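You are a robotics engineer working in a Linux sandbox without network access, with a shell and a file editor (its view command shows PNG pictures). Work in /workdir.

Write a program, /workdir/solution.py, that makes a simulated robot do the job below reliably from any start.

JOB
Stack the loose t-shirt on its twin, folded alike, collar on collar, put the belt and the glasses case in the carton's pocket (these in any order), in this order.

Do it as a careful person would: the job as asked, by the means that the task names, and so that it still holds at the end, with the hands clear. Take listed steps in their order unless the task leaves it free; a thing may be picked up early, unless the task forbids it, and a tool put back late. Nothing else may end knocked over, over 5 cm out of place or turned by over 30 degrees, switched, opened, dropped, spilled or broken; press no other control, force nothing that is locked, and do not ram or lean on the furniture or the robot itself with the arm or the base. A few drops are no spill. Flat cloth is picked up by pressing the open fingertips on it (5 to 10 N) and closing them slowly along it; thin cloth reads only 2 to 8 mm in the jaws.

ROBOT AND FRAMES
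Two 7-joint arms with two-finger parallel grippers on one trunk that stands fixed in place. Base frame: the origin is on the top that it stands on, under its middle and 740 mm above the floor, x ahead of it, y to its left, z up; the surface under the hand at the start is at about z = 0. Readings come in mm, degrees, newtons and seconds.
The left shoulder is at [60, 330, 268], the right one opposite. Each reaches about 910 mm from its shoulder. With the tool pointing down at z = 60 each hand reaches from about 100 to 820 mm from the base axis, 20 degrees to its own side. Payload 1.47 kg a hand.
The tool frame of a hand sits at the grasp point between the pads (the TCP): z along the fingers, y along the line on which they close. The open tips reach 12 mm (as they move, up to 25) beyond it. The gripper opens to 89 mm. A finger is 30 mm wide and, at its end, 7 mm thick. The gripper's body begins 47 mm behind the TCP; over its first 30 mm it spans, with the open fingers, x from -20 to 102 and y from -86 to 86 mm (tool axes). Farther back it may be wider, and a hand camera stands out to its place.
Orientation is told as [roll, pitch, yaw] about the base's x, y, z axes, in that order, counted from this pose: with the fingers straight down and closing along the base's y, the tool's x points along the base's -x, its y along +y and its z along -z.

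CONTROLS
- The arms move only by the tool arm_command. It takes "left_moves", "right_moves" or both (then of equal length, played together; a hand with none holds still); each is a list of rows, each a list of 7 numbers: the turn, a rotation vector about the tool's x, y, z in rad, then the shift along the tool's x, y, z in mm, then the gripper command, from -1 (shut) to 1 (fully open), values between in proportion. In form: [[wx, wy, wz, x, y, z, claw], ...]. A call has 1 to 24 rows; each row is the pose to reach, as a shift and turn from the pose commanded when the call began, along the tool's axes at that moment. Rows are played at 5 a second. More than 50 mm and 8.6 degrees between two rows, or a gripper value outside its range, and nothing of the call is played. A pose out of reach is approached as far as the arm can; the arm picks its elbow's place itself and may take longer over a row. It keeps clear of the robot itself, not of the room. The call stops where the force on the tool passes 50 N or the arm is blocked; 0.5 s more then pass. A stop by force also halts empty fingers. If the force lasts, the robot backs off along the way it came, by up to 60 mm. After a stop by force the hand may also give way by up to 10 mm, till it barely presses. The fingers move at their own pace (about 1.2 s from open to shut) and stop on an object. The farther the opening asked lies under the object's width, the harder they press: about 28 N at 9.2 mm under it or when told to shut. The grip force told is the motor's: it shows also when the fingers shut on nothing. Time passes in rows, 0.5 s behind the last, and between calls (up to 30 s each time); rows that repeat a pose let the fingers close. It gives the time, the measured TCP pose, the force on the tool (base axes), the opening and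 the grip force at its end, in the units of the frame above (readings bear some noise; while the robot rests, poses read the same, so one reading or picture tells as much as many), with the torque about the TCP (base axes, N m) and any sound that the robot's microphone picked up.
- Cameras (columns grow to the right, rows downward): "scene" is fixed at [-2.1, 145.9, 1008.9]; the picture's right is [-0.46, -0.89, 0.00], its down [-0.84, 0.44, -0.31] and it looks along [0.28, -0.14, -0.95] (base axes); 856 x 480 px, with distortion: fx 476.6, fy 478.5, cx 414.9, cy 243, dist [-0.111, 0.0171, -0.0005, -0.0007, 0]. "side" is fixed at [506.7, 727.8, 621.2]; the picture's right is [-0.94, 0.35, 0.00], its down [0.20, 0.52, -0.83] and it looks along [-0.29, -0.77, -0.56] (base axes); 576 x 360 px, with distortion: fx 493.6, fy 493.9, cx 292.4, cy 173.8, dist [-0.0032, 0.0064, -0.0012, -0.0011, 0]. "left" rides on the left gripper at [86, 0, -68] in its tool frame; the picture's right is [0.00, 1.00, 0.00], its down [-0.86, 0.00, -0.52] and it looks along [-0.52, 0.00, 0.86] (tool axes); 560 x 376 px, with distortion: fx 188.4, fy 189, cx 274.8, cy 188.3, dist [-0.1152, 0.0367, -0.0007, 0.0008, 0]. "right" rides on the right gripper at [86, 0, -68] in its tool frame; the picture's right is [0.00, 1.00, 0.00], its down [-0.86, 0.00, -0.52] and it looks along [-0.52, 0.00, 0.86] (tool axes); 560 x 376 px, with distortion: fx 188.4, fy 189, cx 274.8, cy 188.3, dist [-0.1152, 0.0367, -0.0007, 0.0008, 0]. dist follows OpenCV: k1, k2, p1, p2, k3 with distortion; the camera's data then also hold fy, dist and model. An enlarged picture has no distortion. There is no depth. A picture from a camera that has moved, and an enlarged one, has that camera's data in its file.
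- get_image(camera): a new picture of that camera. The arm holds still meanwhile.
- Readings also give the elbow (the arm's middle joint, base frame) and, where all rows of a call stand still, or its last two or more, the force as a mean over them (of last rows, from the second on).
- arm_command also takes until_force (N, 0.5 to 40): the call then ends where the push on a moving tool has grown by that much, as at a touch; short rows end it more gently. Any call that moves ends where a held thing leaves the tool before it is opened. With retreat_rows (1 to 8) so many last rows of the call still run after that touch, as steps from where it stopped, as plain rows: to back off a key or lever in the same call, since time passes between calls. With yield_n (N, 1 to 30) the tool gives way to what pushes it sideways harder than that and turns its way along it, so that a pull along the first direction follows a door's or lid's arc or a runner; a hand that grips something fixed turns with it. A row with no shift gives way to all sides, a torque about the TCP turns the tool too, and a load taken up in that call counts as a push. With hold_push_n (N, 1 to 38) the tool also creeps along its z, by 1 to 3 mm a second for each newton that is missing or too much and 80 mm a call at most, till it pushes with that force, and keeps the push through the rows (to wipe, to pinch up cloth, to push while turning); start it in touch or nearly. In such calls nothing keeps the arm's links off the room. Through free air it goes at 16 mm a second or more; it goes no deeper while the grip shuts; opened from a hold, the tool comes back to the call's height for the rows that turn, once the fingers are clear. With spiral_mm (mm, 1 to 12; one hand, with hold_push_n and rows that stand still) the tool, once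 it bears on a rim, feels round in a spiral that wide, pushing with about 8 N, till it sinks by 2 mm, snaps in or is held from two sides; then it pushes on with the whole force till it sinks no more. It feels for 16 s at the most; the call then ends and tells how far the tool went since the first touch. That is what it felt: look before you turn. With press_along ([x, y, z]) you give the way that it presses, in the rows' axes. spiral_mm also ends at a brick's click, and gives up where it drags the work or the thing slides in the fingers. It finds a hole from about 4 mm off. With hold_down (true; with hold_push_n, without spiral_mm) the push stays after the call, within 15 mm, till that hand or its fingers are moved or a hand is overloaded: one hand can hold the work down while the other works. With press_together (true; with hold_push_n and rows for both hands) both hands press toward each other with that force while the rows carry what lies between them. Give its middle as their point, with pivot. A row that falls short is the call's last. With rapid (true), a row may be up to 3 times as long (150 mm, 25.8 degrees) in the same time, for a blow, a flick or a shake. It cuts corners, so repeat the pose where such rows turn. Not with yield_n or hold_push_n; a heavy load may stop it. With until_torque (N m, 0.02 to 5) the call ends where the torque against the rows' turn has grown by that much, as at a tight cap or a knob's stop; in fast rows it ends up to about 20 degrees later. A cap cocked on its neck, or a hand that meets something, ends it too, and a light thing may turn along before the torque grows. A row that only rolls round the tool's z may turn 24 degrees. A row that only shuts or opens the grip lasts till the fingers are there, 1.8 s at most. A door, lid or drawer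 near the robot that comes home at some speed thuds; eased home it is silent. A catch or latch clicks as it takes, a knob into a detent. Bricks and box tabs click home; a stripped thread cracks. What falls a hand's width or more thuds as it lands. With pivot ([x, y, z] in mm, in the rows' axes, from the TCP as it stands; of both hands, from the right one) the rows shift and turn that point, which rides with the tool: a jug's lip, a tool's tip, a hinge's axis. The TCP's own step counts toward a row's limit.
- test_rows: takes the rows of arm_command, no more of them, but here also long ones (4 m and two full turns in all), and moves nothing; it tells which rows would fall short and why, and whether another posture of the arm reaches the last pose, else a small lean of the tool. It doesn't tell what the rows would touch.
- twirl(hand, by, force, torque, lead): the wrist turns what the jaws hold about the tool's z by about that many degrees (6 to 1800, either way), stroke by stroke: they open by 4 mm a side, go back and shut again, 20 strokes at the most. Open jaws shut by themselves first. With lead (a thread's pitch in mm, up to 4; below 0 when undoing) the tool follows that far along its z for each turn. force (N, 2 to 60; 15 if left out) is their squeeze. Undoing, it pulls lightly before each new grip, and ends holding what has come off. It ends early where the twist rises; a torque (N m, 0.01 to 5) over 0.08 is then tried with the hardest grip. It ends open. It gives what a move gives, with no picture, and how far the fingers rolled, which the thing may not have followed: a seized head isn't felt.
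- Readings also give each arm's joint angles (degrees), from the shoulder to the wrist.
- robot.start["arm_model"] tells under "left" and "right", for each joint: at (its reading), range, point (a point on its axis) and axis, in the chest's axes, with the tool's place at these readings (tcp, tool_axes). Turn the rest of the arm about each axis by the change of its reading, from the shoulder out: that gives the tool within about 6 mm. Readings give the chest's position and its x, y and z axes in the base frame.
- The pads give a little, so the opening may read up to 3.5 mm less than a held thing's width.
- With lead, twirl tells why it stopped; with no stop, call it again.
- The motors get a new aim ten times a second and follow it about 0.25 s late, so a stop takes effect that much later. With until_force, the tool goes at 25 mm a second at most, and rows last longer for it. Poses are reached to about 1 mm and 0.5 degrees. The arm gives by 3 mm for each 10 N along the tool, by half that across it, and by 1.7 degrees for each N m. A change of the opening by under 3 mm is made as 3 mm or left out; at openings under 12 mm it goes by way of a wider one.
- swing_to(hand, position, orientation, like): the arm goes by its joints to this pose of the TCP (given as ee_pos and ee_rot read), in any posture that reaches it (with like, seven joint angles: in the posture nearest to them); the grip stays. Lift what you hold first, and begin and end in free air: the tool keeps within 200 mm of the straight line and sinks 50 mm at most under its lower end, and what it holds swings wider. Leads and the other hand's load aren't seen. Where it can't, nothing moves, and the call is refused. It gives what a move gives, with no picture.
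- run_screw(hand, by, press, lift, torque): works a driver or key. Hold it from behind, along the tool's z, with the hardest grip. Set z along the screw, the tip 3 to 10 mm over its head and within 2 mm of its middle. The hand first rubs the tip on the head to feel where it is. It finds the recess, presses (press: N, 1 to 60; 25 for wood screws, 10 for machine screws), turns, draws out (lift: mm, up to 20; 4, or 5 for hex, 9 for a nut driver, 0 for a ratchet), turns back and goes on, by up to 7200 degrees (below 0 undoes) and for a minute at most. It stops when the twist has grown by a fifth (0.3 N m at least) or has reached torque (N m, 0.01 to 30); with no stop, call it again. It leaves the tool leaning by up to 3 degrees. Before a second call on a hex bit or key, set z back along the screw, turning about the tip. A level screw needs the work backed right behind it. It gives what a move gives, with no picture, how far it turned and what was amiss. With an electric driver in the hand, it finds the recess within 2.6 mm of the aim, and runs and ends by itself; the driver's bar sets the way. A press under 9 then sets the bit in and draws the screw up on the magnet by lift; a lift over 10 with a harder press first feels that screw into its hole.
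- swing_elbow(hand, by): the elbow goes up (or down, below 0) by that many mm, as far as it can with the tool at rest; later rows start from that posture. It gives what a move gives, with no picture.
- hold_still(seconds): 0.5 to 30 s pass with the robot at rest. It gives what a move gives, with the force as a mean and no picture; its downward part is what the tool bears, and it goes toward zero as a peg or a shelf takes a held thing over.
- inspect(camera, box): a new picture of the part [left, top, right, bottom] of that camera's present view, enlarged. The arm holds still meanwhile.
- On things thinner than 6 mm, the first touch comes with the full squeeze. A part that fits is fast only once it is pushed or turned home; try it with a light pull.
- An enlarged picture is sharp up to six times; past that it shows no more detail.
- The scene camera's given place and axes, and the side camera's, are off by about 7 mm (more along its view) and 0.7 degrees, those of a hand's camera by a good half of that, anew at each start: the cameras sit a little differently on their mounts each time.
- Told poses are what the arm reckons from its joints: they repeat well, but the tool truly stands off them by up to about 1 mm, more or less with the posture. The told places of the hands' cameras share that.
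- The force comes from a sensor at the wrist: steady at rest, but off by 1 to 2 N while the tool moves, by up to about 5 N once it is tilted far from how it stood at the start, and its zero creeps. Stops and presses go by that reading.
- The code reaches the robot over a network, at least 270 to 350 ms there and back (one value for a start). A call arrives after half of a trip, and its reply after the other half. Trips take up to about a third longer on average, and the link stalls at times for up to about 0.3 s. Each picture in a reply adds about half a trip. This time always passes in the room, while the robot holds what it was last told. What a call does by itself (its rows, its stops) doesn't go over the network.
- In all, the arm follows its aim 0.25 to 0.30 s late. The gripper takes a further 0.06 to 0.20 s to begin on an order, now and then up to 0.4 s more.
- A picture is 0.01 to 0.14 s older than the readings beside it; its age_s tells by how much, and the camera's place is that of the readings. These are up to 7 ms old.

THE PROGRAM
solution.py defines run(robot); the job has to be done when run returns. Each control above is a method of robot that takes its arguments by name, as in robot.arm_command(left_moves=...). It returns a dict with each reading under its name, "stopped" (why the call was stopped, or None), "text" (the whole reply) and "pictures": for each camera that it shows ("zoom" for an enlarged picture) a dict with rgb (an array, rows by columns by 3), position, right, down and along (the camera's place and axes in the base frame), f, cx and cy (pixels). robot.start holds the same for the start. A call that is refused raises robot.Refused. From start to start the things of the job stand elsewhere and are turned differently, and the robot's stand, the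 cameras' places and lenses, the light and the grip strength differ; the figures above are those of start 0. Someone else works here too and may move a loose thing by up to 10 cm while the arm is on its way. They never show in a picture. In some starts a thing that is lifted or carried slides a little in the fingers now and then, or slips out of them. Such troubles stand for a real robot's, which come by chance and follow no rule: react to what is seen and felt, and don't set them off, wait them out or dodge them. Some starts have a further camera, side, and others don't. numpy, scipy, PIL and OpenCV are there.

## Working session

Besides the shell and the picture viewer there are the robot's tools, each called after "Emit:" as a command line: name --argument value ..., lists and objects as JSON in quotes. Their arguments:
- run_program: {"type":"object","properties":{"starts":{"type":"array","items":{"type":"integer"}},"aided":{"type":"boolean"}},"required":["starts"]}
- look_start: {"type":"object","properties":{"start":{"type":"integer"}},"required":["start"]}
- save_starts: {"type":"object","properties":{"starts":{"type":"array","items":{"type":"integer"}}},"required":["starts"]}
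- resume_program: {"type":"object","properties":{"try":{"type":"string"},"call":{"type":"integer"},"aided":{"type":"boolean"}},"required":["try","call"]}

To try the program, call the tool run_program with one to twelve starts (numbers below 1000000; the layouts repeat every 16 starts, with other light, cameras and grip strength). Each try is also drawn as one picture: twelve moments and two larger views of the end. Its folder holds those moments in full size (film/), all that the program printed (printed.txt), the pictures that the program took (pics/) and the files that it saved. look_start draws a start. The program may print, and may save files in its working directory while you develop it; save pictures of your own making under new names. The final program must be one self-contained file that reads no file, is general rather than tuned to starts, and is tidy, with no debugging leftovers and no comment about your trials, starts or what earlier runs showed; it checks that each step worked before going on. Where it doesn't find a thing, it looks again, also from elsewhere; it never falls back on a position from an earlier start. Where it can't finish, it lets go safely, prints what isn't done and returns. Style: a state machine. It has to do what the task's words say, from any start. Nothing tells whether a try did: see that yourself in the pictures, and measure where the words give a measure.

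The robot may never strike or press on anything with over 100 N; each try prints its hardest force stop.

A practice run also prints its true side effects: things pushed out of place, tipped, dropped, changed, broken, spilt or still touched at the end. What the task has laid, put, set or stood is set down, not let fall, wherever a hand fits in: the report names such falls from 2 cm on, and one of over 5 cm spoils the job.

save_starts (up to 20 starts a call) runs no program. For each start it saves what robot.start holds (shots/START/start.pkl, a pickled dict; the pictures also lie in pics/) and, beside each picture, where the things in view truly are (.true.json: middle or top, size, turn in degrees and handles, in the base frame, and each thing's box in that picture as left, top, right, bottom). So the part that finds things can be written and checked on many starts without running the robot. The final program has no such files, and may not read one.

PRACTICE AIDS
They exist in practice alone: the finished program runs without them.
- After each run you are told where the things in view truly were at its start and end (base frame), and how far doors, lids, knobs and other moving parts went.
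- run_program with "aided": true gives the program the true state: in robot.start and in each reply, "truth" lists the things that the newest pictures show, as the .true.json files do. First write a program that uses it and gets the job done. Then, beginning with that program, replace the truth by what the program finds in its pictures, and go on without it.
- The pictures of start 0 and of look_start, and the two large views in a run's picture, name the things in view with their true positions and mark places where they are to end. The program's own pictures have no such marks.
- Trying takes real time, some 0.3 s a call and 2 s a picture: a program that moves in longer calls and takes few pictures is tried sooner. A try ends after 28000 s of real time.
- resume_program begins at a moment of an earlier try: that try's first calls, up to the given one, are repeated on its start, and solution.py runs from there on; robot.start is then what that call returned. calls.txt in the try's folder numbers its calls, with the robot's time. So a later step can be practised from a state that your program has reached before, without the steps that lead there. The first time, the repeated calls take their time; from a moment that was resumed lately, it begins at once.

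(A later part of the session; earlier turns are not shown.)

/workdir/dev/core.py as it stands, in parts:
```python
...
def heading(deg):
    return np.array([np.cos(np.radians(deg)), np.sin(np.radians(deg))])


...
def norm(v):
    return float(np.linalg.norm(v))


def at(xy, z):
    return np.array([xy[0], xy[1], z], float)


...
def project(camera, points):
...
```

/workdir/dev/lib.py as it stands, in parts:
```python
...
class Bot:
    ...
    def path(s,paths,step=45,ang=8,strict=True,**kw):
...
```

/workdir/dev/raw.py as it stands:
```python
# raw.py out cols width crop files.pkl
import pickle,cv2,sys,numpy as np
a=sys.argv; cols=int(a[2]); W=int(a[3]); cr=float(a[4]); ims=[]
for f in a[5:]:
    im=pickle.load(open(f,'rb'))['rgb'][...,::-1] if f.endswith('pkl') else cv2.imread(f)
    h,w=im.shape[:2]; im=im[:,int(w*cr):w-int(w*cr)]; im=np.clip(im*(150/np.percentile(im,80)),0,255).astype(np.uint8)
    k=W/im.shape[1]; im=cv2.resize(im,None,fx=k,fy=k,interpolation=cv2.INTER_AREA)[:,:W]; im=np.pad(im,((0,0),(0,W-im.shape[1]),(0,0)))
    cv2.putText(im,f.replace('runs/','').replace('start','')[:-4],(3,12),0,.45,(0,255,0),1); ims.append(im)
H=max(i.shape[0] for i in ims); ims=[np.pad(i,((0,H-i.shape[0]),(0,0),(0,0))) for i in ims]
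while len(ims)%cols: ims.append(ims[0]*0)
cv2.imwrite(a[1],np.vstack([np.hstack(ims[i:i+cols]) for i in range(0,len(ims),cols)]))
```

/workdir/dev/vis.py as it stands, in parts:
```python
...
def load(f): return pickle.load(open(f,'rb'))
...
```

Emit:
run_program --starts '[17,18,19,20,23,24,25,26,27,28,29,30]' --aided true

```text
start 17: the program ran to its end; ended at 42 s after 22 calls; force stops 0; side effects: none; picture: runs/013_start17/film.png
truly, at the start (base frame, mm): yellow t-shirt middle [431.0, 84.0, 30.0], its own corners (two of the hem, then the upper outer ends) [[404.0, 58.0, 8.0], [431.0, 65.0, 1.0], [514.0, 23.0, 1.0], [371.0, 170.0, 1.0]], the middle of its top edge [463.0, 123.0, 1.0], 22% lying open; belt middle [192.0, 356.0, 13.0], turned -164.0 degrees; carton's pocket top [463.0, 307.0, 4.0], turned -92.0 degrees; glasses case middle [209.0, 522.0, 18.0], turned 22.0 degrees; thumb nut middle [311.0, 985.0, 70.0], turned -90.0 degrees; scrap tray middle [378.0, 717.0, 20.0], turned -90.0 degrees; guide bar middle [311.0, 985.0, 54.0], turned -90.0 degrees; little bottle middle [324.0, -297.0, 39.0], turned -45.0 degrees; little bottle middle [456.0, -301.0, 39.0], turned -120.0 degrees; blue roller middle [398.0, 854.0, 40.0], turned -90.0 degrees
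truly, at the end (base frame, mm): yellow t-shirt middle [431.0, 84.0, 30.0], its own corners (two of the hem, then the upper outer ends) [[404.0, 58.0, 8.0], [431.0, 65.0, 1.0], [514.0, 23.0, 1.0], [371.0, 170.0, 1.0]], the middle of its top edge [463.0, 123.0, 1.0], 22% lying open; belt middle [192.0, 356.0, 13.0], turned -164.0 degrees; carton's pocket top [463.0, 307.0, 4.0], turned -92.0 degrees; glasses case middle [209.0, 522.0, 18.0], turned 22.0 degrees; folded yellow t-shirt middle [465.0, 469.0, 14.0], turned -92.0 degrees; returns carton middle [466.0, 426.0, 23.0], turned -92.0 degrees; little bottle middle [324.0, -297.0, 39.0], turned -45.0 degrees; little bottle middle [456.0, -301.0, 39.0], turned -120.0 degrees; soap middle [390.0, -325.0, 28.0], turned -82.0 degrees; scrap tray middle [378.0, 717.0, 20.0], turned -90.0 degrees; nail brush middle [324.0, -365.0, 35.0], turned -96.0 degrees

start 18: the program ran to its end; ended at 42 s after 22 calls; force stops 0; side effects: none; picture: runs/013_start18/film.png
truly, at the start (base frame, mm): yellow t-shirt middle [463.0, -113.0, 30.0], its own corners (two of the hem, then the upper outer ends) [[428.0, -128.0, 7.0], [455.0, -131.0, 1.0], [516.0, -202.0, 1.0], [440.0, -12.0, 1.0]], the middle of its top edge [507.0, -90.0, 1.0], 21% lying open; belt middle [243.0, 125.0, 13.0], turned -174.0 degrees; carton's pocket top [433.0, 116.0, 4.0], turned -90.0 degrees; glasses case middle [176.0, 239.0, 18.0], turned 157.0 degrees; folded yellow t-shirt middle [431.0, 277.0, 14.0], turned -91.0 degrees; returns carton middle [433.0, 235.0, 23.0], turned -90.0 degrees; scrap tray middle [378.0, 517.0, 20.0], turned -90.0 degrees
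truly, at the end (base frame, mm): yellow t-shirt middle [463.0, -113.0, 30.0], its own corners (two of the hem, then the upper outer ends) [[428.0, -128.0, 7.0], [455.0, -131.0, 1.0], [516.0, -202.0, 1.0], [440.0, -12.0, 1.0]], the middle of its top edge [507.0, -90.0, 1.0], 21% lying open; belt middle [243.0, 125.0, 13.0], turned -174.0 degrees; carton's pocket top [433.0, 116.0, 4.0], turned -90.0 degrees; glasses case middle [176.0, 239.0, 18.0], turned 157.0 degrees; scrap tray middle [378.0, 517.0, 20.0], turned -90.0 degrees; blue roller middle [398.0, 654.0, 40.0], turned -90.0 degrees; returns carton middle [433.0, 235.0, 23.0], turned -90.0 degrees; folded yellow t-shirt middle [431.0, 277.0, 14.0], turned -91.0 degrees; blue roller middle [398.0, 706.0, 40.0], turned -90.0 degrees; thumb nut middle [311.0, 785.0, 70.0], turned -90.0 degrees; blue roller middle [398.0, 758.0, 40.0], turned -90.0 degrees; guide bar middle [311.0, 785.0, 54.0], turned -90.0 degrees; thumb nut middle [485.0, 785.0, 70.0], turned -90.0 degrees

start 19: the program ran to its end; ended at 40 s after 22 calls; force stops 0; side effects: none; picture: runs/013_start19/film.png
truly, at the start (base frame, mm): yellow t-shirt middle [456.0, -105.0, 30.0], its own corners (two of the hem, then the upper outer ends) [[419.0, -113.0, 7.0], [446.0, -121.0, 1.0], [495.0, -200.0, 1.0], [448.0, -1.0, 1.0]], the middle of its top edge [503.0, -88.0, 1.0], 21% lying open; belt middle [217.0, 68.0, 13.0], turned 11.0 degrees; carton's pocket top [457.0, 115.0, 4.0], turned -91.0 degrees; glasses case middle [80.0, 150.0, 18.0], turned -31.0 degrees; folded yellow t-shirt middle [458.0, 277.0, 14.0], turned -92.0 degrees; returns carton middle [460.0, 234.0, 23.0], turned -91.0 degrees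; scrap tray middle [328.0, 517.0, 20.0], turned -90.0 degrees; little bottle middle [406.0, -501.0, 39.0], turned -120.0 degrees
truly, at the end (base frame, mm): yellow t-shirt middle [456.0, -105.0, 30.0], its own corners (two of the hem, then the upper outer ends) [[419.0, -113.0, 7.0], [446.0, -121.0, 1.0], [495.0, -200.0, 1.0], [448.0, -1.0, 1.0]], the middle of its top edge [503.0, -88.0, 1.0], 21% lying open; belt middle [217.0, 68.0, 13.0], turned 11.0 degrees; carton's pocket top [457.0, 115.0, 4.0], turned -91.0 degrees; glasses case middle [80.0, 150.0, 18.0], turned -31.0 degrees; scrap tray middle [328.0, 517.0, 20.0], turned -90.0 degrees; blue roller middle [348.0, 654.0, 40.0], turned -90.0 degrees; folded yellow t-shirt middle [458.0, 277.0, 14.0], turned -92.0 degrees; returns carton middle [460.0, 234.0, 23.0], turned -91.0 degrees; blue roller middle [348.0, 706.0, 40.0], turned -90.0 degrees; blue roller middle [348.0, 758.0, 40.0], turned -90.0 degrees; thumb nut middle [435.0, 785.0, 70.0], turned -90.0 degrees; thumb nut middle [261.0, 785.0, 70.0], turned -90.0 degrees; guide bar middle [435.0, 785.0, 54.0], turned -90.0 degrees; guide bar middle [261.0, 785.0, 54.0], turned -90.0 degrees

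start 20: the program ran to its end; ended at 47 s after 22 calls; force stops 0; side effects: none; picture: runs/013_start20/film.png
truly, at the start (base frame, mm): yellow t-shirt middle [518.0, -103.0, 30.0], its own corners (two of the hem, then the upper outer ends) [[482.0, -115.0, 8.0], [510.0, -120.0, 1.0], [567.0, -193.0, 1.0], [500.0, 0.0, 1.0]], the middle of its top edge [563.0, -81.0, 2.0], 21% lying open; belt middle [139.0, 177.0, 13.0], turned -34.0 degrees; carton's pocket top [453.0, 116.0, 4.0], turned -92.0 degrees; glasses case middle [231.0, 173.0, 18.0], turned 179.0 degrees; folded yellow t-shirt middle [456.0, 278.0, 14.0], turned -92.0 degrees; returns carton middle [457.0, 235.0, 23.0], turned -92.0 degrees; scrap tray middle [378.0, 517.0, 20.0], turned -90.0 degrees
truly, at the end (base frame, mm): yellow t-shirt middle [518.0, -103.0, 30.0], its own corners (two of the hem, then the upper outer ends) [[482.0, -115.0, 8.0], [510.0, -120.0, 1.0], [567.0, -193.0, 1.0], [500.0, 0.0, 1.0]], the middle of its top edge [563.0, -81.0, 2.0], 21% lying open; belt middle [139.0, 177.0, 13.0], turned -34.0 degrees; carton's pocket top [453.0, 116.0, 4.0], turned -92.0 degrees; glasses case middle [231.0, 173.0, 18.0], turned 179.0 degrees; scrap tray middle [378.0, 517.0, 20.0], turned -90.0 degrees; blue roller middle [398.0, 654.0, 40.0], turned -90.0 degrees; folded yellow t-shirt middle [456.0, 278.0, 14.0], turned -92.0 degrees; returns carton middle [457.0, 235.0, 23.0], turned -92.0 degrees; blue roller middle [398.0, 706.0, 40.0], turned -90.0 degrees; thumb nut middle [311.0, 785.0, 70.0], turned -90.0 degrees; blue roller middle [398.0, 758.0, 40.0], turned -90.0 degrees; guide bar middle [311.0, 785.0, 54.0], turned -90.0 degrees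; thumb nut middle [485.0, 785.0, 70.0], turned -90.0 degrees

start 23: the program ran to its end; ended at 44 s after 22 calls; force stops 0; side effects: none; picture: runs/013_start23/film.png
truly, at the start (base frame, mm): yellow t-shirt middle [506.0, -122.0, 30.0], its own corners (two of the hem, then the upper outer ends) [[470.0, -133.0, 8.0], [496.0, -139.0, 1.0], [550.0, -216.0, 1.0], [494.0, -19.0, 1.0]], the middle of its top edge [552.0, -104.0, 1.0], 22% lying open; belt middle [176.0, 89.0, 13.0], turned 110.0 degrees; carton's pocket top [507.0, 114.0, 4.0], turned -86.0 degrees; glasses case middle [225.0, 294.0, 18.0], turned 164.0 degrees; folded yellow t-shirt middle [494.0, 275.0, 14.0], turned -87.0 degrees; returns carton middle [500.0, 233.0, 23.0], turned -86.0 degrees; scrap tray middle [378.0, 517.0, 20.0], turned -90.0 degrees
truly, at the end (base frame, mm): yellow t-shirt middle [506.0, -122.0, 30.0], its own corners (two of the hem, then the upper outer ends) [[470.0, -133.0, 8.0], [496.0, -139.0, 1.0], [550.0, -216.0, 1.0], [494.0, -19.0, 1.0]], the middle of its top edge [552.0, -104.0, 1.0], 22% lying open; belt middle [176.0, 89.0, 13.0], turned 110.0 degrees; carton's pocket top [507.0, 114.0, 4.0], turned -86.0 degrees; glasses case middle [225.0, 294.0, 18.0], turned 164.0 degrees; scrap tray middle [378.0, 517.0, 20.0], turned -90.0 degrees; blue roller middle [398.0, 654.0, 40.0], turned -90.0 degrees; folded yellow t-shirt middle [494.0, 275.0, 14.0], turned -87.0 degrees; blue roller middle [398.0, 706.0, 40.0], turned -90.0 degrees; returns carton middle [500.0, 233.0, 23.0], turned -86.0 degrees; thumb nut middle [311.0, 785.0, 70.0], turned -90.0 degrees; blue roller middle [398.0, 758.0, 40.0], turned -90.0 degrees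; guide bar middle [311.0, 785.0, 54.0], turned -90.0 degrees; thumb nut middle [485.0, 785.0, 70.0], turned -90.0 degrees

start 24: the program ran to its end; ended at 9 s after 5 calls; force stops 0; side effects: none; picture: runs/013_start24/film.png
truly, at the start (base frame, mm): yellow t-shirt middle [521.0, 205.0, 30.0], its own corners (two of the hem, then the upper outer ends) [[494.0, 179.0, 8.0], [521.0, 186.0, 1.0], [604.0, 144.0, 1.0], [461.0, 290.0, 1.0]], the middle of its top edge [553.0, 244.0, 1.0], 21% lying open; belt middle [141.0, 600.0, 13.0], turned 0.0 degrees; carton's pocket top [424.0, 409.0, 4.0], turned -91.0 degrees; glasses case middle [180.0, 440.0, 18.0], turned -99.0 degrees; little bottle middle [324.0, -197.0, 39.0], turned -45.0 degrees; little bottle middle [456.0, -201.0, 39.0], turned -120.0 degrees; soap middle [390.0, -225.0, 28.0], turned -82.0 degrees; nail brush middle [324.0, -265.0, 35.0], turned -96.0 degrees; little bottle middle [456.0, -265.0, 39.0], turned -95.0 degrees; scrap tray middle [378.0, 817.0, 20.0], turned -90.0 degrees
truly, at the end (base frame, mm): yellow t-shirt middle [521.0, 205.0, 30.0], its own corners (two of the hem, then the upper outer ends) [[494.0, 179.0, 8.0], [521.0, 186.0, 1.0], [604.0, 144.0, 1.0], [461.0, 290.0, 1.0]], the middle of its top edge [553.0, 244.0, 1.0], 21% lying open; belt middle [141.0, 600.0, 13.0], turned 0.0 degrees; carton's pocket top [424.0, 409.0, 4.0], turned -91.0 degrees; glasses case middle [180.0, 440.0, 18.0], turned -99.0 degrees; little bottle middle [456.0, -201.0, 39.0], turned -120.0 degrees; little bottle middle [456.0, -265.0, 39.0], turned -95.0 degrees; soap middle [390.0, -225.0, 28.0], turned -82.0 degrees; little bottle middle [324.0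, -197.0, 39.0], turned -45.0 degrees; nail brush middle [324.0, -265.0, 35.0], turned -96.0 degrees; little bottle middle [456.0, -329.0, 39.0], turned -70.0 degrees; soap middle [390.0, -305.0, 28.0], turned -96.0 degrees
EXC KeyError('returns carton')

start 25: the program ran to its end; ended at 34 s after 17 calls; force stops 0; side effects: none; picture: runs/013_start25/film.png
truly, at the start (base frame, mm): yellow t-shirt middle [456.0, -116.0, 30.0], its own corners (two of the hem, then the upper outer ends) [[428.0, -141.0, 7.0], [455.0, -135.0, 1.0], [536.0, -180.0, 1.0], [399.0, -29.0, 1.0]], the middle of its top edge [489.0, -79.0, 1.0], 21% lying open; belt middle [193.0, 66.0, 13.0], turned -146.0 degrees; carton's pocket top [433.0, 116.0, 4.0], turned -90.0 degrees; glasses case middle [60.0, 162.0, 18.0], turned -151.0 degrees; returns carton middle [433.0, 235.0, 23.0], turned -90.0 degrees; folded yellow t-shirt middle [431.0, 277.0, 14.0], turned -91.0 degrees; little bottle middle [456.0, -501.0, 39.0], turned -120.0 degrees
truly, at the end (base frame, mm): yellow t-shirt middle [456.0, -116.0, 30.0], its own corners (two of the hem, then the upper outer ends) [[428.0, -141.0, 7.0], [455.0, -135.0, 1.0], [536.0, -180.0, 1.0], [399.0, -29.0, 1.0]], the middle of its top edge [489.0, -79.0, 1.0], 21% lying open; belt middle [193.0, 66.0, 13.0], turned -146.0 degrees; carton's pocket top [433.0, 116.0, 4.0], turned -90.0 degrees; glasses case middle [60.0, 162.0, 18.0], turned -151.0 degrees; little bottle middle [324.0, -497.0, 39.0], turned -45.0 degrees; little bottle middle [456.0, -501.0, 39.0], turned -120.0 degrees; soap middle [390.0, -525.0, 28.0], turned -82.0 degrees; nail brush middle [324.0, -565.0, 35.0], turned -96.0 degrees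; little bottle middle [456.0, -565.0, 39.0], turned -95.0 degrees; gift box middle [338.0, -565.0, 17.0], turned 0.0 degrees; soap middle [390.0, -605.0, 28.0], turned -96.0 degrees; little bottle middle [456.0, -629.0, 39.0], turned -70.0 degrees
EXC Trouble('a move ended early: None')

start 26: the program ran to its end; ended at 45 s after 23 calls; force stops 0; side effects: none; picture: runs/013_start26/film.png
truly, at the start (base frame, mm): yellow t-shirt middle [489.0, -102.0, 30.0], its own corners (two of the hem, then the upper outer ends) [[460.0, -126.0, 8.0], [487.0, -121.0, 1.0], [567.0, -170.0, 1.0], [436.0, -13.0, 1.0]], the middle of its top edge [524.0, -66.0, 1.0], 21% lying open; belt middle [158.0, 17.0, 13.0], turned 46.0 degrees; carton's pocket top [412.0, 118.0, 4.0], turned -89.0 degrees; glasses case middle [89.0, 174.0, 18.0], turned 16.0 degrees; returns carton middle [410.0, 237.0, 23.0], turned -89.0 degrees; folded yellow t-shirt middle [407.0, 280.0, 14.0], turned -90.0 degrees
truly, at the end (base frame, mm): yellow t-shirt middle [489.0, -102.0, 30.0], its own corners (two of the hem, then the upper outer ends) [[460.0, -126.0, 8.0], [487.0, -121.0, 1.0], [567.0, -170.0, 1.0], [436.0, -13.0, 1.0]], the middle of its top edge [524.0, -66.0, 1.0], 21% lying open; belt middle [158.0, 17.0, 13.0], turned 46.0 degrees; carton's pocket top [412.0, 118.0, 4.0], turned -89.0 degrees; glasses case middle [89.0, 174.0, 18.0], turned 16.0 degrees; scrap tray middle [378.0, 517.0, 20.0], turned -90.0 degrees; blue roller middle [398.0, 654.0, 40.0], turned -90.0 degrees; folded yellow t-shirt middle [407.0, 280.0, 14.0], turned -90.0 degrees; returns carton middle [410.0, 237.0, 23.0], turned -89.0 degrees; blue roller middle [398.0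, 706.0, 40.0], turned -90.0 degrees; thumb nut middle [311.0, 785.0, 70.0], turned -90.0 degrees; blue roller middle [398.0, 758.0, 40.0], turned -90.0 degrees; guide bar middle [311.0, 785.0, 54.0], turned -90.0 degrees; thumb nut middle [485.0, 785.0, 70.0], turned -90.0 degrees

start 27: the program ran to its end; ended at 9 s after 5 calls; force stops 0; side effects: none; picture: runs/013_start27/film.png
truly, at the start (base frame, mm): yellow t-shirt middle [429.0, 187.0, 30.0], its own corners (two of the hem, then the upper outer ends) [[392.0, 180.0, 7.0], [418.0, 171.0, 1.0], [465.0, 91.0, 1.0], [425.0, 291.0, 1.0]], the middle of its top edge [477.0, 202.0, 1.0], 21% lying open; belt middle [178.0, 378.0, 13.0], turned -170.0 degrees; carton's pocket top [421.0, 417.0, 4.0], turned -89.0 degrees; glasses case middle [78.0, 536.0, 18.0], turned -162.0 degrees; little bottle middle [324.0, -197.0, 39.0], turned -45.0 degrees; little bottle middle [456.0, -201.0, 39.0], turned -120.0 degrees; soap middle [390.0, -225.0, 28.0], turned -82.0 degrees; nail brush middle [324.0, -265.0, 35.0], turned -96.0 degrees; little bottle middle [456.0, -265.0, 39.0], turned -95.0 degrees
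truly, at the end (base frame, mm): yellow t-shirt middle [429.0, 187.0, 30.0], its own corners (two of the hem, then the upper outer ends) [[392.0, 180.0, 7.0], [418.0, 171.0, 1.0], [465.0, 91.0, 1.0], [425.0, 291.0, 1.0]], the middle of its top edge [477.0, 202.0, 1.0], 21% lying open; belt middle [178.0, 378.0, 13.0], turned -170.0 degrees; carton's pocket top [421.0, 417.0, 4.0], turned -89.0 degrees; glasses case middle [78.0, 536.0, 18.0], turned -162.0 degrees; little bottle middle [456.0, -201.0, 39.0], turned -120.0 degrees; little bottle middle [456.0, -265.0, 39.0], turned -95.0 degrees; soap middle [390.0, -225.0, 28.0], turned -82.0 degrees; little bottle middle [324.0, -197.0, 39.0], turned -45.0 degrees; nail brush middle [324.0, -265.0, 35.0], turned -96.0 degrees; little bottle middle [456.0, -329.0, 39.0], turned -70.0 degrees; soap middle [390.0, -305.0, 28.0], turned -96.0 degrees
EXC KeyError('returns carton')

start 28: the program ran to its end; ended at 46 s after 22 calls; force stops 0; side effects: none; picture: runs/013_start28/film.png
truly, at the start (base frame, mm): yellow t-shirt middle [532.0, -78.0, 30.0], its own corners (two of the hem, then the upper outer ends) [[502.0, -101.0, 8.0], [529.0, -97.0, 1.0], [607.0, -149.0, 1.0], [482.0, 13.0, 1.0]], the middle of its top edge [568.0, -44.0, 1.0], 21% lying open; belt middle [89.0, 180.0, 13.0], turned -5.0 degrees; carton's pocket top [514.0, 114.0, 4.0], turned -90.0 degrees; glasses case middle [231.0, 212.0, 18.0], turned 170.0 degrees; folded yellow t-shirt middle [511.0, 276.0, 14.0], turned -90.0 degrees; returns carton middle [514.0, 233.0, 23.0], turned -90.0 degrees; scrap tray middle [378.0, 517.0, 20.0], turned -90.0 degrees
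truly, at the end (base frame, mm): yellow t-shirt middle [532.0, -78.0, 30.0], its own corners (two of the hem, then the upper outer ends) [[502.0, -101.0, 8.0], [529.0, -97.0, 1.0], [607.0, -149.0, 1.0], [482.0, 13.0, 1.0]], the middle of its top edge [568.0, -44.0, 1.0], 21% lying open; belt middle [89.0, 180.0, 13.0], turned -5.0 degrees; carton's pocket top [514.0, 114.0, 4.0], turned -90.0 degrees; glasses case middle [231.0, 212.0, 18.0], turned 170.0 degrees; scrap tray middle [378.0, 517.0, 20.0], turned -90.0 degrees; blue roller middle [398.0, 654.0, 40.0], turned -90.0 degrees; blue roller middle [398.0, 706.0, 40.0], turned -90.0 degrees; folded yellow t-shirt middle [511.0, 276.0, 14.0], turned -90.0 degrees; returns carton middle [514.0, 233.0, 23.0], turned -90.0 degrees; thumb nut middle [311.0, 785.0, 70.0], turned -90.0 degrees; blue roller middle [398.0, 758.0, 40.0], turned -90.0 degrees; guide bar middle [311.0, 785.0, 54.0], turned -90.0 degrees; thumb nut middle [485.0, 785.0, 70.0], turned -90.0 degrees

start 29: the program ran to its end; ended at 46 s after 22 calls; force stops 0; side effects: none; picture: runs/013_start29/film.png
truly, at the start (base frame, mm): yellow t-shirt middle [459.0, -116.0, 30.0], its own corners (two of the hem, then the upper outer ends) [[425.0, -133.0, 8.0], [452.0, -135.0, 1.0], [519.0, -200.0, 1.0], [426.0, -17.0, 1.0]], the middle of its top edge [500.0, -89.0, 1.0], 21% lying open; belt middle [101.0, 72.0, 13.0], turned -163.0 degrees; carton's pocket top [421.0, 106.0, 4.0], turned -92.0 degrees; glasses case middle [88.0, 187.0, 18.0], turned -106.0 degrees; folded yellow t-shirt middle [424.0, 268.0, 14.0], turned -93.0 degrees; returns carton middle [425.0, 225.0, 23.0], turned -92.0 degrees;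 scrap tray middle [328.0, 517.0, 20.0], turned -90.0 degrees
truly, at the end (base frame, mm): yellow t-shirt middle [459.0, -116.0, 30.0], its own corners (two of the hem, then the upper outer ends) [[425.0, -133.0, 8.0], [452.0, -135.0, 1.0], [519.0, -200.0, 1.0], [426.0, -17.0, 1.0]], the middle of its top edge [500.0, -89.0, 1.0], 21% lying open; belt middle [101.0, 72.0, 13.0], turned -163.0 degrees; carton's pocket top [421.0, 106.0, 4.0], turned -92.0 degrees; glasses case middle [88.0, 187.0, 18.0], turned -106.0 degrees; scrap tray middle [328.0, 517.0, 20.0], turned -90.0 degrees; blue roller middle [348.0, 654.0, 40.0], turned -90.0 degrees; returns carton middle [425.0, 225.0, 23.0], turned -92.0 degrees; folded yellow t-shirt middle [424.0, 268.0, 14.0], turned -93.0 degrees; blue roller middle [348.0, 706.0, 40.0], turned -90.0 degrees; blue roller middle [348.0, 758.0, 40.0], turned -90.0 degrees; thumb nut middle [435.0, 785.0, 70.0], turned -90.0 degrees; thumb nut middle [261.0, 785.0, 70.0], turned -90.0 degrees; guide bar middle [435.0, 785.0, 54.0], turned -90.0 degrees; guide bar middle [261.0, 785.0, 54.0], turned -90.0 degrees

start 30: the program ran to its end; ended at 41 s after 22 calls; force stops 0; side effects: none; picture: runs/013_start30/film.png
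truly, at the start (base frame, mm): yellow t-shirt middle [467.0, -48.0, 30.0], its own corners (two of the hem, then the upper outer ends) [[431.0, -60.0, 7.0], [459.0, -65.0, 1.0], [516.0, -138.0, 1.0], [449.0, 55.0, 1.0]], the middle of its top edge [512.0, -26.0, 1.0], 22% lying open; belt middle [172.0, 134.0, 13.0], turned -139.0 degrees; carton's pocket top [503.0, 161.0, 4.0], turned -86.0 degrees; glasses case middle [257.0, 268.0, 18.0], turned -42.0 degrees; folded yellow t-shirt middle [489.0, 322.0, 14.0], turned -86.0 degrees; returns carton middle [495.0, 279.0, 23.0], turned -86.0 degrees; scrap tray middle [378.0, 567.0, 20.0], turned -90.0 degrees
truly, at the end (base frame, mm): yellow t-shirt middle [467.0, -48.0, 30.0], its own corners (two of the hem, then the upper outer ends) [[431.0, -60.0, 7.0], [459.0, -65.0, 1.0], [516.0, -138.0, 1.0], [449.0, 55.0, 1.0]], the middle of its top edge [512.0, -26.0, 1.0], 22% lying open; belt middle [172.0, 134.0, 13.0], turned -139.0 degrees; carton's pocket top [503.0, 161.0, 4.0], turned -86.0 degrees; glasses case middle [257.0, 268.0, 18.0], turned -42.0 degrees; scrap tray middle [378.0, 567.0, 20.0], turned -90.0 degrees; folded yellow t-shirt middle [489.0, 322.0, 14.0], turned -86.0 degrees; blue roller middle [398.0, 704.0, 40.0], turned -90.0 degrees; returns carton middle [495.0, 279.0, 23.0], turned -86.0 degrees; blue roller middle [398.0, 756.0, 40.0], turned -90.0 degrees
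```

```bash
cd /workdir && grep -h -E "^(belt|glasses|    (left|right)|[0-9]+ test_rows)" runs/013_start{17,29}/log.txt | cut -c1-420 | head -24; python3 dev/raw.py v/a.png 4 420 0 runs/013_start{17,19,24,29}/p*sl.pkl runs/013_start{17,19,24,29}/p*sr.pkl runs/013_start{17,19,26,29}/p*t.pkl runs/013_start{17,19,26,29}/p*k.pkl runs/013_start{17,19,26,29}/p*h.pkl
```

```text
belt [192.0, 356.0] -164.0 134.5
14 test_rows left hand would fall short: row 2 (row 2: joint 2, 4 at its end (1 is at the shoulder); short by 70.0 mm and 0.0 degrees; another posture of the arm reaches the last pose)
    left [192.0, 356.0, 10.0] 191.1 [0.0, 0.0] ['stopped', 'text', 'left hand would fall short', 'truth', 'pictures'] 
glasses case [209.0, 522.0] 22.0 243.0
16 test_rows every row is in reach
    left [209.0, 522.0, 10.0] 112.0 [0.0, 0.0] ['stopped', 'text', 'every row is in reach', 'truth', 'pictures'] 
18 test_rows every row is in reach
    left [209.0, 522.0, 10.0] 292.0 [0.0, 0.0] ['stopped', 'text', 'every row is in reach', 'truth', 'pictures'] 
21 test_rows every row is in reach
    right [192.0, 356.0, 10.0] 180 [0.0, 0.0] ['stopped', 'text', 'every row is in reach', 'truth', 'pictures'] 
22 test_rows right hand would fall short: row 1, 2 (row 1: the arm is stretched; short by 187.0 mm and 24.0 degrees; no clear posture reaches the last pose from here)
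    right [209.0, 522.0, 10.0] 112.0 [0.0, 0.0] ['stopped', 'text', 'right hand would fall short', 'truth', 'pictures'] 
belt [101.0, 72.0] -163.0 261.2
14 test_rows every row is in reach
    left [101.0, 72.0, 10.0] 99.0 [0.0, 0.0] ['stopped', 'text', 'every row is in reach', 'truth', 'pictures'] 
glasses case [88.0, 187.0] -106.0 145.7
16 test_rows left hand would fall short: row 2 (row 2: joint 2, 4 at its end (1 is at the shoulder); short by 55.0 mm and 0.0 degrees; another posture of the arm reaches the last pose)
    left [88.0, 187.0, 10.0] -16.0 [0.0, 0.0] ['stopped', 'text', 'left hand would fall short', 'truth', 'pictures'] 
18 test_rows left hand would fall short: row 2 (row 2: joint 2, 4 at its end (1 is at the shoulder); short by 55.0 mm and 0.0 degrees; another posture of the arm reaches the last pose)
    left [88.0, 187.0, 10.0] 164.0 [0.0, 0.0] ['stopped', 'text', 'left hand would fall short', 'truth', 'pictures'] 
21 test_rows every row is in reach
    right [101.0, 72.0, 10.0] 180 [0.0, 0.0] ['stopped', 'text', 'every row is in reach', 'truth', 'pictures'] 
22 test_rows right hand would fall short: row 1, 2 (row 1: the arm would meet the other arm; short by 41.0 mm and 2.0 degrees; no clear posture reaches the last pose from here; it does with the tool turned by [14.0, -4.0, 0.0] degrees about the base axes)
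    right [88.0, 187.0, 10.0] 164.0 [0.0, 0.0] ['stopped', 'text', 'right hand would fall short', 'truth', 'pictures'] 
```

View /workdir/v/a.png

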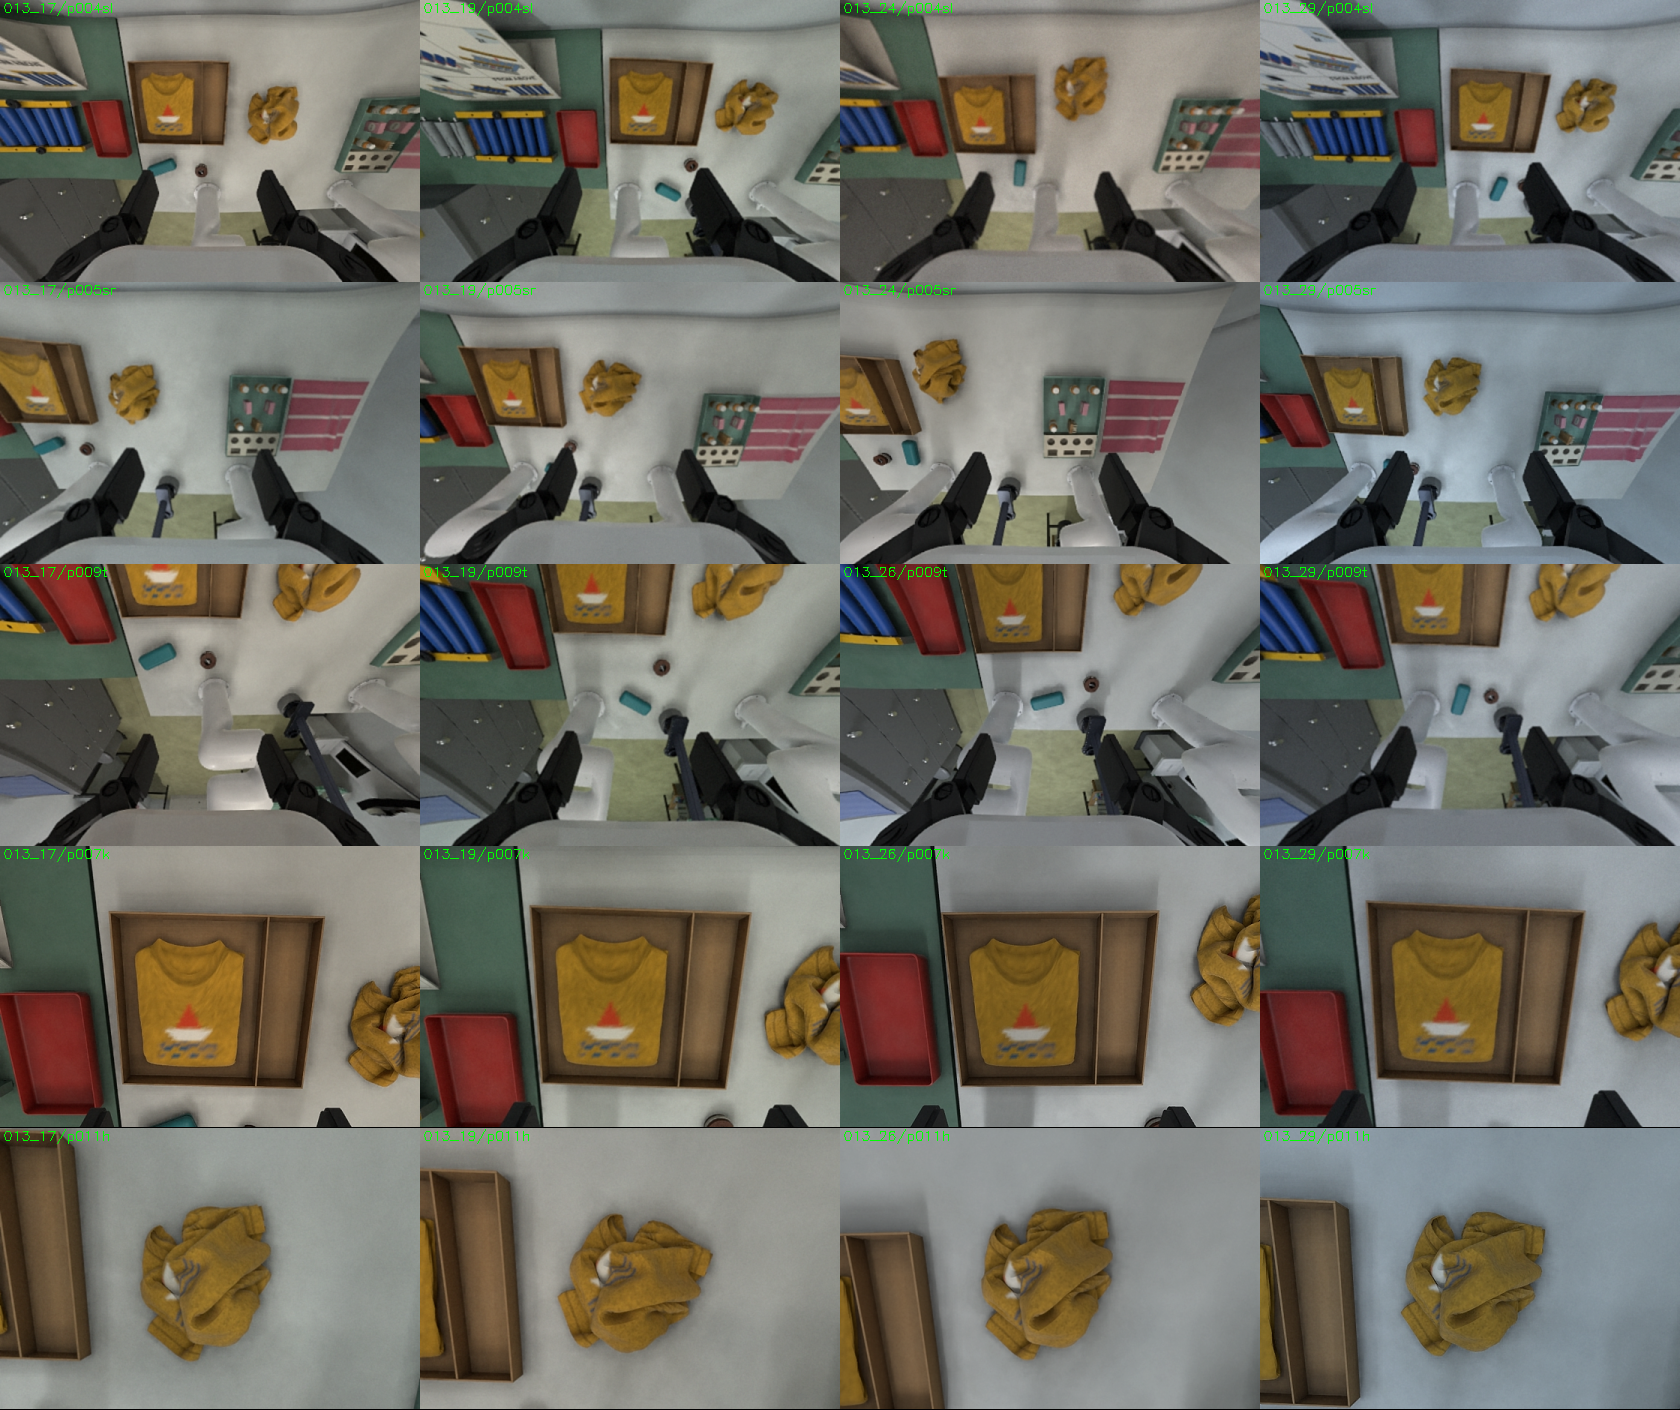

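```bash
cd /workdir && cat > dev/ik.py <<'E'
import pickle,numpy as np
from scipy.spatial.transform import Rotation as R
from scipy.optimize import least_squares
M=pickle.load(open('/workdir/shots/0/start.pkl','rb'))['arm_model']
def fk(h,q,full=False):
    m=M[h]; T=np.eye(3); t=np.zeros(3); pts=[]
    for p,a,d in zip(np.array(m['point']),np.array(m['axis']),np.array(q)-m['at']):
        pts.append(T@p+t+[0,0,268])
        r=R.from_rotvec(a/np.linalg.norm(a)*d,degrees=True).as_matrix()
        t=t+T@(p-r@p); T=T@r
    P=T@m['tcp']+t+[0,0,268]; A=T@np.array(m['tool_axes']).T
    return (P,A,pts) if full else (P,A)
def ik(h,P,A,seed,w=.02):
    lo,hi=np.array(M[h]['range']).T
    def f(q):
        p,a=fk(h,q); return np.r_[p-P,300*R.from_matrix(a@A.T).as_rotvec(),w*(q-seed)]
    r=least_squares(f,np.clip(seed,lo+4,hi-4),bounds=(lo+3,hi-3)); return r.x,np.linalg.norm(r.fun[:6])
if __name__=='__main__':
    D=np.diag([-1.,1,-1]); rng=np.random.default_rng(0)
    for r in(127,165,210):
      for z in(30,):
        P=np.array([60+r,330,z]); A=R.from_euler('z',180,degrees=True).as_matrix()@D; out={}
        for k in range(120):
            lo,hi=np.array(M['left']['range']).T
            q,e=ik('left',P,A,rng.uniform(lo,hi),.002)
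            if e<1:
                pts=fk('left',q,True)[2]; w=pts[5]-P; phi=int(np.degrees(np.arctan2(w[1],w[0]))//30*30)
                if pts[3][2]>300 and phi>=0: out.setdefault((phi,q[1]>0,q[5]>0),(q.round().astype(int).tolist(),pts[3].round().tolist()))
        print(r,z)
        for k in sorted(out): print('  ',k[0],out[k])
E
python3 dev/ik.py
```

```text
127 30
   30 ([-56, -16, 42, 170, -154, -24, 141], [66.0, 276.0, 561.0])
   30 ([108, 23, -128, 172, -140, -28, 121], [73.0, 236.0, 550.0])
   60 ([-83, -33, 59, 175, -127, -35, 104], [88.0, 189.0, 529.0])
   60 ([94, 37, -119, 176, -123, -39, 99], [95.0, 171.0, 517.0])
165 30
   0 ([-49, -4, 46, 160, -172, -23, 169], [98.0, 317.0, 563.0])
   30 ([-88, -22, 70, 165, -135, -30, 121], [105.0, 236.0, 547.0])
   60 ([-92, -31, 72, 168, -124, -36, 108], [115.0, 196.0, 528.0])
   90 ([77, 84, -94, 173, -95, -85, 84], [175.0, 58.0, 303.0])
210 30
   30 ([-111, -13, 100, 154, -151, -27, 143], [135.0, 277.0, 551.0])
   30 ([75, 21, -89, 156, -137, -31, 127], [138.0, 243.0, 542.0])
   60 ([76, 33, -94, 159, -121, -40, 110], [149.0, 189.0, 515.0])
   120 ([55, -71, -82, 174, -80, 72, 49], [-55.0, 585.0, 371.0])
   120 ([-124, 74, 97, 174, -81, 75, 49], [-56.0, 590.0, 354.0])
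   150 ([-147, 32, 129, 178, -48, 34, 30], [-27.0, 434.0, 533.0])
```

```bash
cd /workdir && cat > /tmp/c.py <<'E'
import sys,glob,pickle,numpy as np,cv2
sys.path.insert(0,'dev'); exec(open('dev/core.py').read())
np.set_printoptions(precision=2,suppress=True,linewidth=200)
res={}
for d in sorted(glob.glob('runs/013_start*')):
    T={}
    for f in glob.glob(d+'/p*.pkl'):
        for t in pickle.load(open(f,'rb'))['truth']: T[t['name']]=t
    if 'returns carton' not in T: continue
    for f in glob.glob(d+'/p*[kth].pkl')+glob.glob(d+'/p*s[lr].pkl'):
        c=pickle.load(open(f,'rb')); im=cv2.GaussianBlur(c['rgb'].astype(np.float32),(0,0),.8)
        sat=(im.max(-1)-im.min(-1))/(im.max(-1)+1); g=im[(sat<.25)&(im.min(-1)>45)]
        g=g[g.sum(1)>np.median(g.sum(1))*.9]; wb=np.median(g,0); im/=wb
        def add(n,c0,yaw,lx,ly,z):
            P=np.array([at(np.array(c0[:2])+a*heading(yaw)+b*heading(yaw+90),z) for a in np.linspace(*lx,7) for b in np.linspace(*ly,7)])
            u=project(c,P).round().astype(int); H,W=im.shape[:2]
            if (u<0).any() or u[:,0].max()>=W or u[:,1].max()>=H*.95: return
            res.setdefault(n,[]).append(im[u[:,1],u[:,0]])
        k=f[-5]
        if k in'kl':
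            t=T["carton's pocket"]; add('pocket',t['top'],t['yaw'],(-20,30),(-125,125),4)
            t=T['folded yellow t-shirt']; add('twin',t['centre'],t['yaw'],(-70,70),(20,80),25); add('floor',t['centre'],t['yaw'],(100,108),(-100,100),4)
            t=T['scrap tray']; add('red',t['centre'],t['yaw'],(-40,40),(-80,80),4); add('mat',t['centre'],0,(150,200),(-40,40),0)
        if k=='t':
            t=T['glasses case']; add('case',t['centre'],t['yaw'],(-15,15),(-50,50),34)
            t=T['belt']; add('belt',t['centre'],t['yaw'],(-18,18),(-18,18),25)
        if k=='h':
            t=T['yellow t-shirt']; add('heap',t['centre'],0,(-60,-10),(-50,20),50); add('table',t['centre'],0,(-150,150),(-200,-140),0)
        if k=='r' and 'gift box' in T:
            t=T['gift box']; add('gift',t['centre'],0,(-80,140),(88,97),30)
for n,v in res.items():
    v=np.vstack(v); r,g,b=v.T
    print(f'{n:7s}',*[f'{k}{np.percentile(x,[2,15,50,85,98])}' for k,x in dict(lum=v.mean(1),rg=(r-g)/(r+g),gb=(g-b)/(g+b)).items()])
E
python3 /tmp/c.py
```

```text
Traceback (most recent call last):
  File "/tmp/c.py", line 23, in <module>
    t=T['scrap tray']; add('red',t['centre'],t['yaw'],(-40,40),(-80,80),4); add('mat',t['centre'],0,(150,200),(-40,40),0)
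      ~^^^^^^^^^^^^^^
KeyError: 'scrap tray'
```

```bash
cd /workdir && sed -i "s/t=T\['scrap tray'\];/t=T.get('scrap tray',dict(centre=[0,9999],yaw=0));/" /tmp/c.py && python3 /tmp/c.py
```

```text
pocket  lum[0.31 0.42 0.56 0.63 0.67] rg[0.12 0.12 0.13 0.14 0.14] gb[0.14 0.15 0.16 0.17 0.18]
twin    lum[0.42 0.5  0.57 0.64 0.71] rg[0.15 0.15 0.16 0.16 0.17] gb[0.48 0.5  0.51 0.53 0.56]
floor   lum[0.3  0.35 0.4  0.46 0.55] rg[0.12 0.12 0.13 0.14 0.16] gb[0.13 0.15 0.16 0.17 0.4 ]
heap    lum[0.3  0.45 0.59 0.65 0.7 ] rg[0.1  0.14 0.15 0.16 0.19] gb[0.18 0.4  0.44 0.47 0.54]
table   lum[0.95 0.97 1.   1.04 1.07] rg[-0.01 -0.   -0.    0.    0.  ] gb[-0.01 -0.   -0.    0.    0.01]
case    lum[0.43 0.49 0.59 0.7  0.97] rg[-0.38 -0.34 -0.3  -0.23 -0.05] gb[-0.05 -0.04 -0.03 -0.03 -0.01]
belt    lum[0.16 0.32 0.39 0.54 0.95] rg[0.   0.03 0.13 0.16 0.18] gb[-0.01  0.01  0.05  0.07  0.09]
gift    lum[0.31 0.35 0.46 0.58 0.76] rg[-0.11 -0.11 -0.09  0.01  0.03] gb[0.03 0.03 0.04 0.07 0.08]
red     lum[0.3  0.41 0.46 0.52 0.56] rg[0.41 0.43 0.47 0.49 0.51] gb[-0.    0.01  0.02  0.03  0.04]
mat     lum[0.38 0.44 0.5  0.55 0.63] rg[-0.14 -0.13 -0.12 -0.11 -0.1 ] gb[0.04 0.05 0.05 0.06 0.06]
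```

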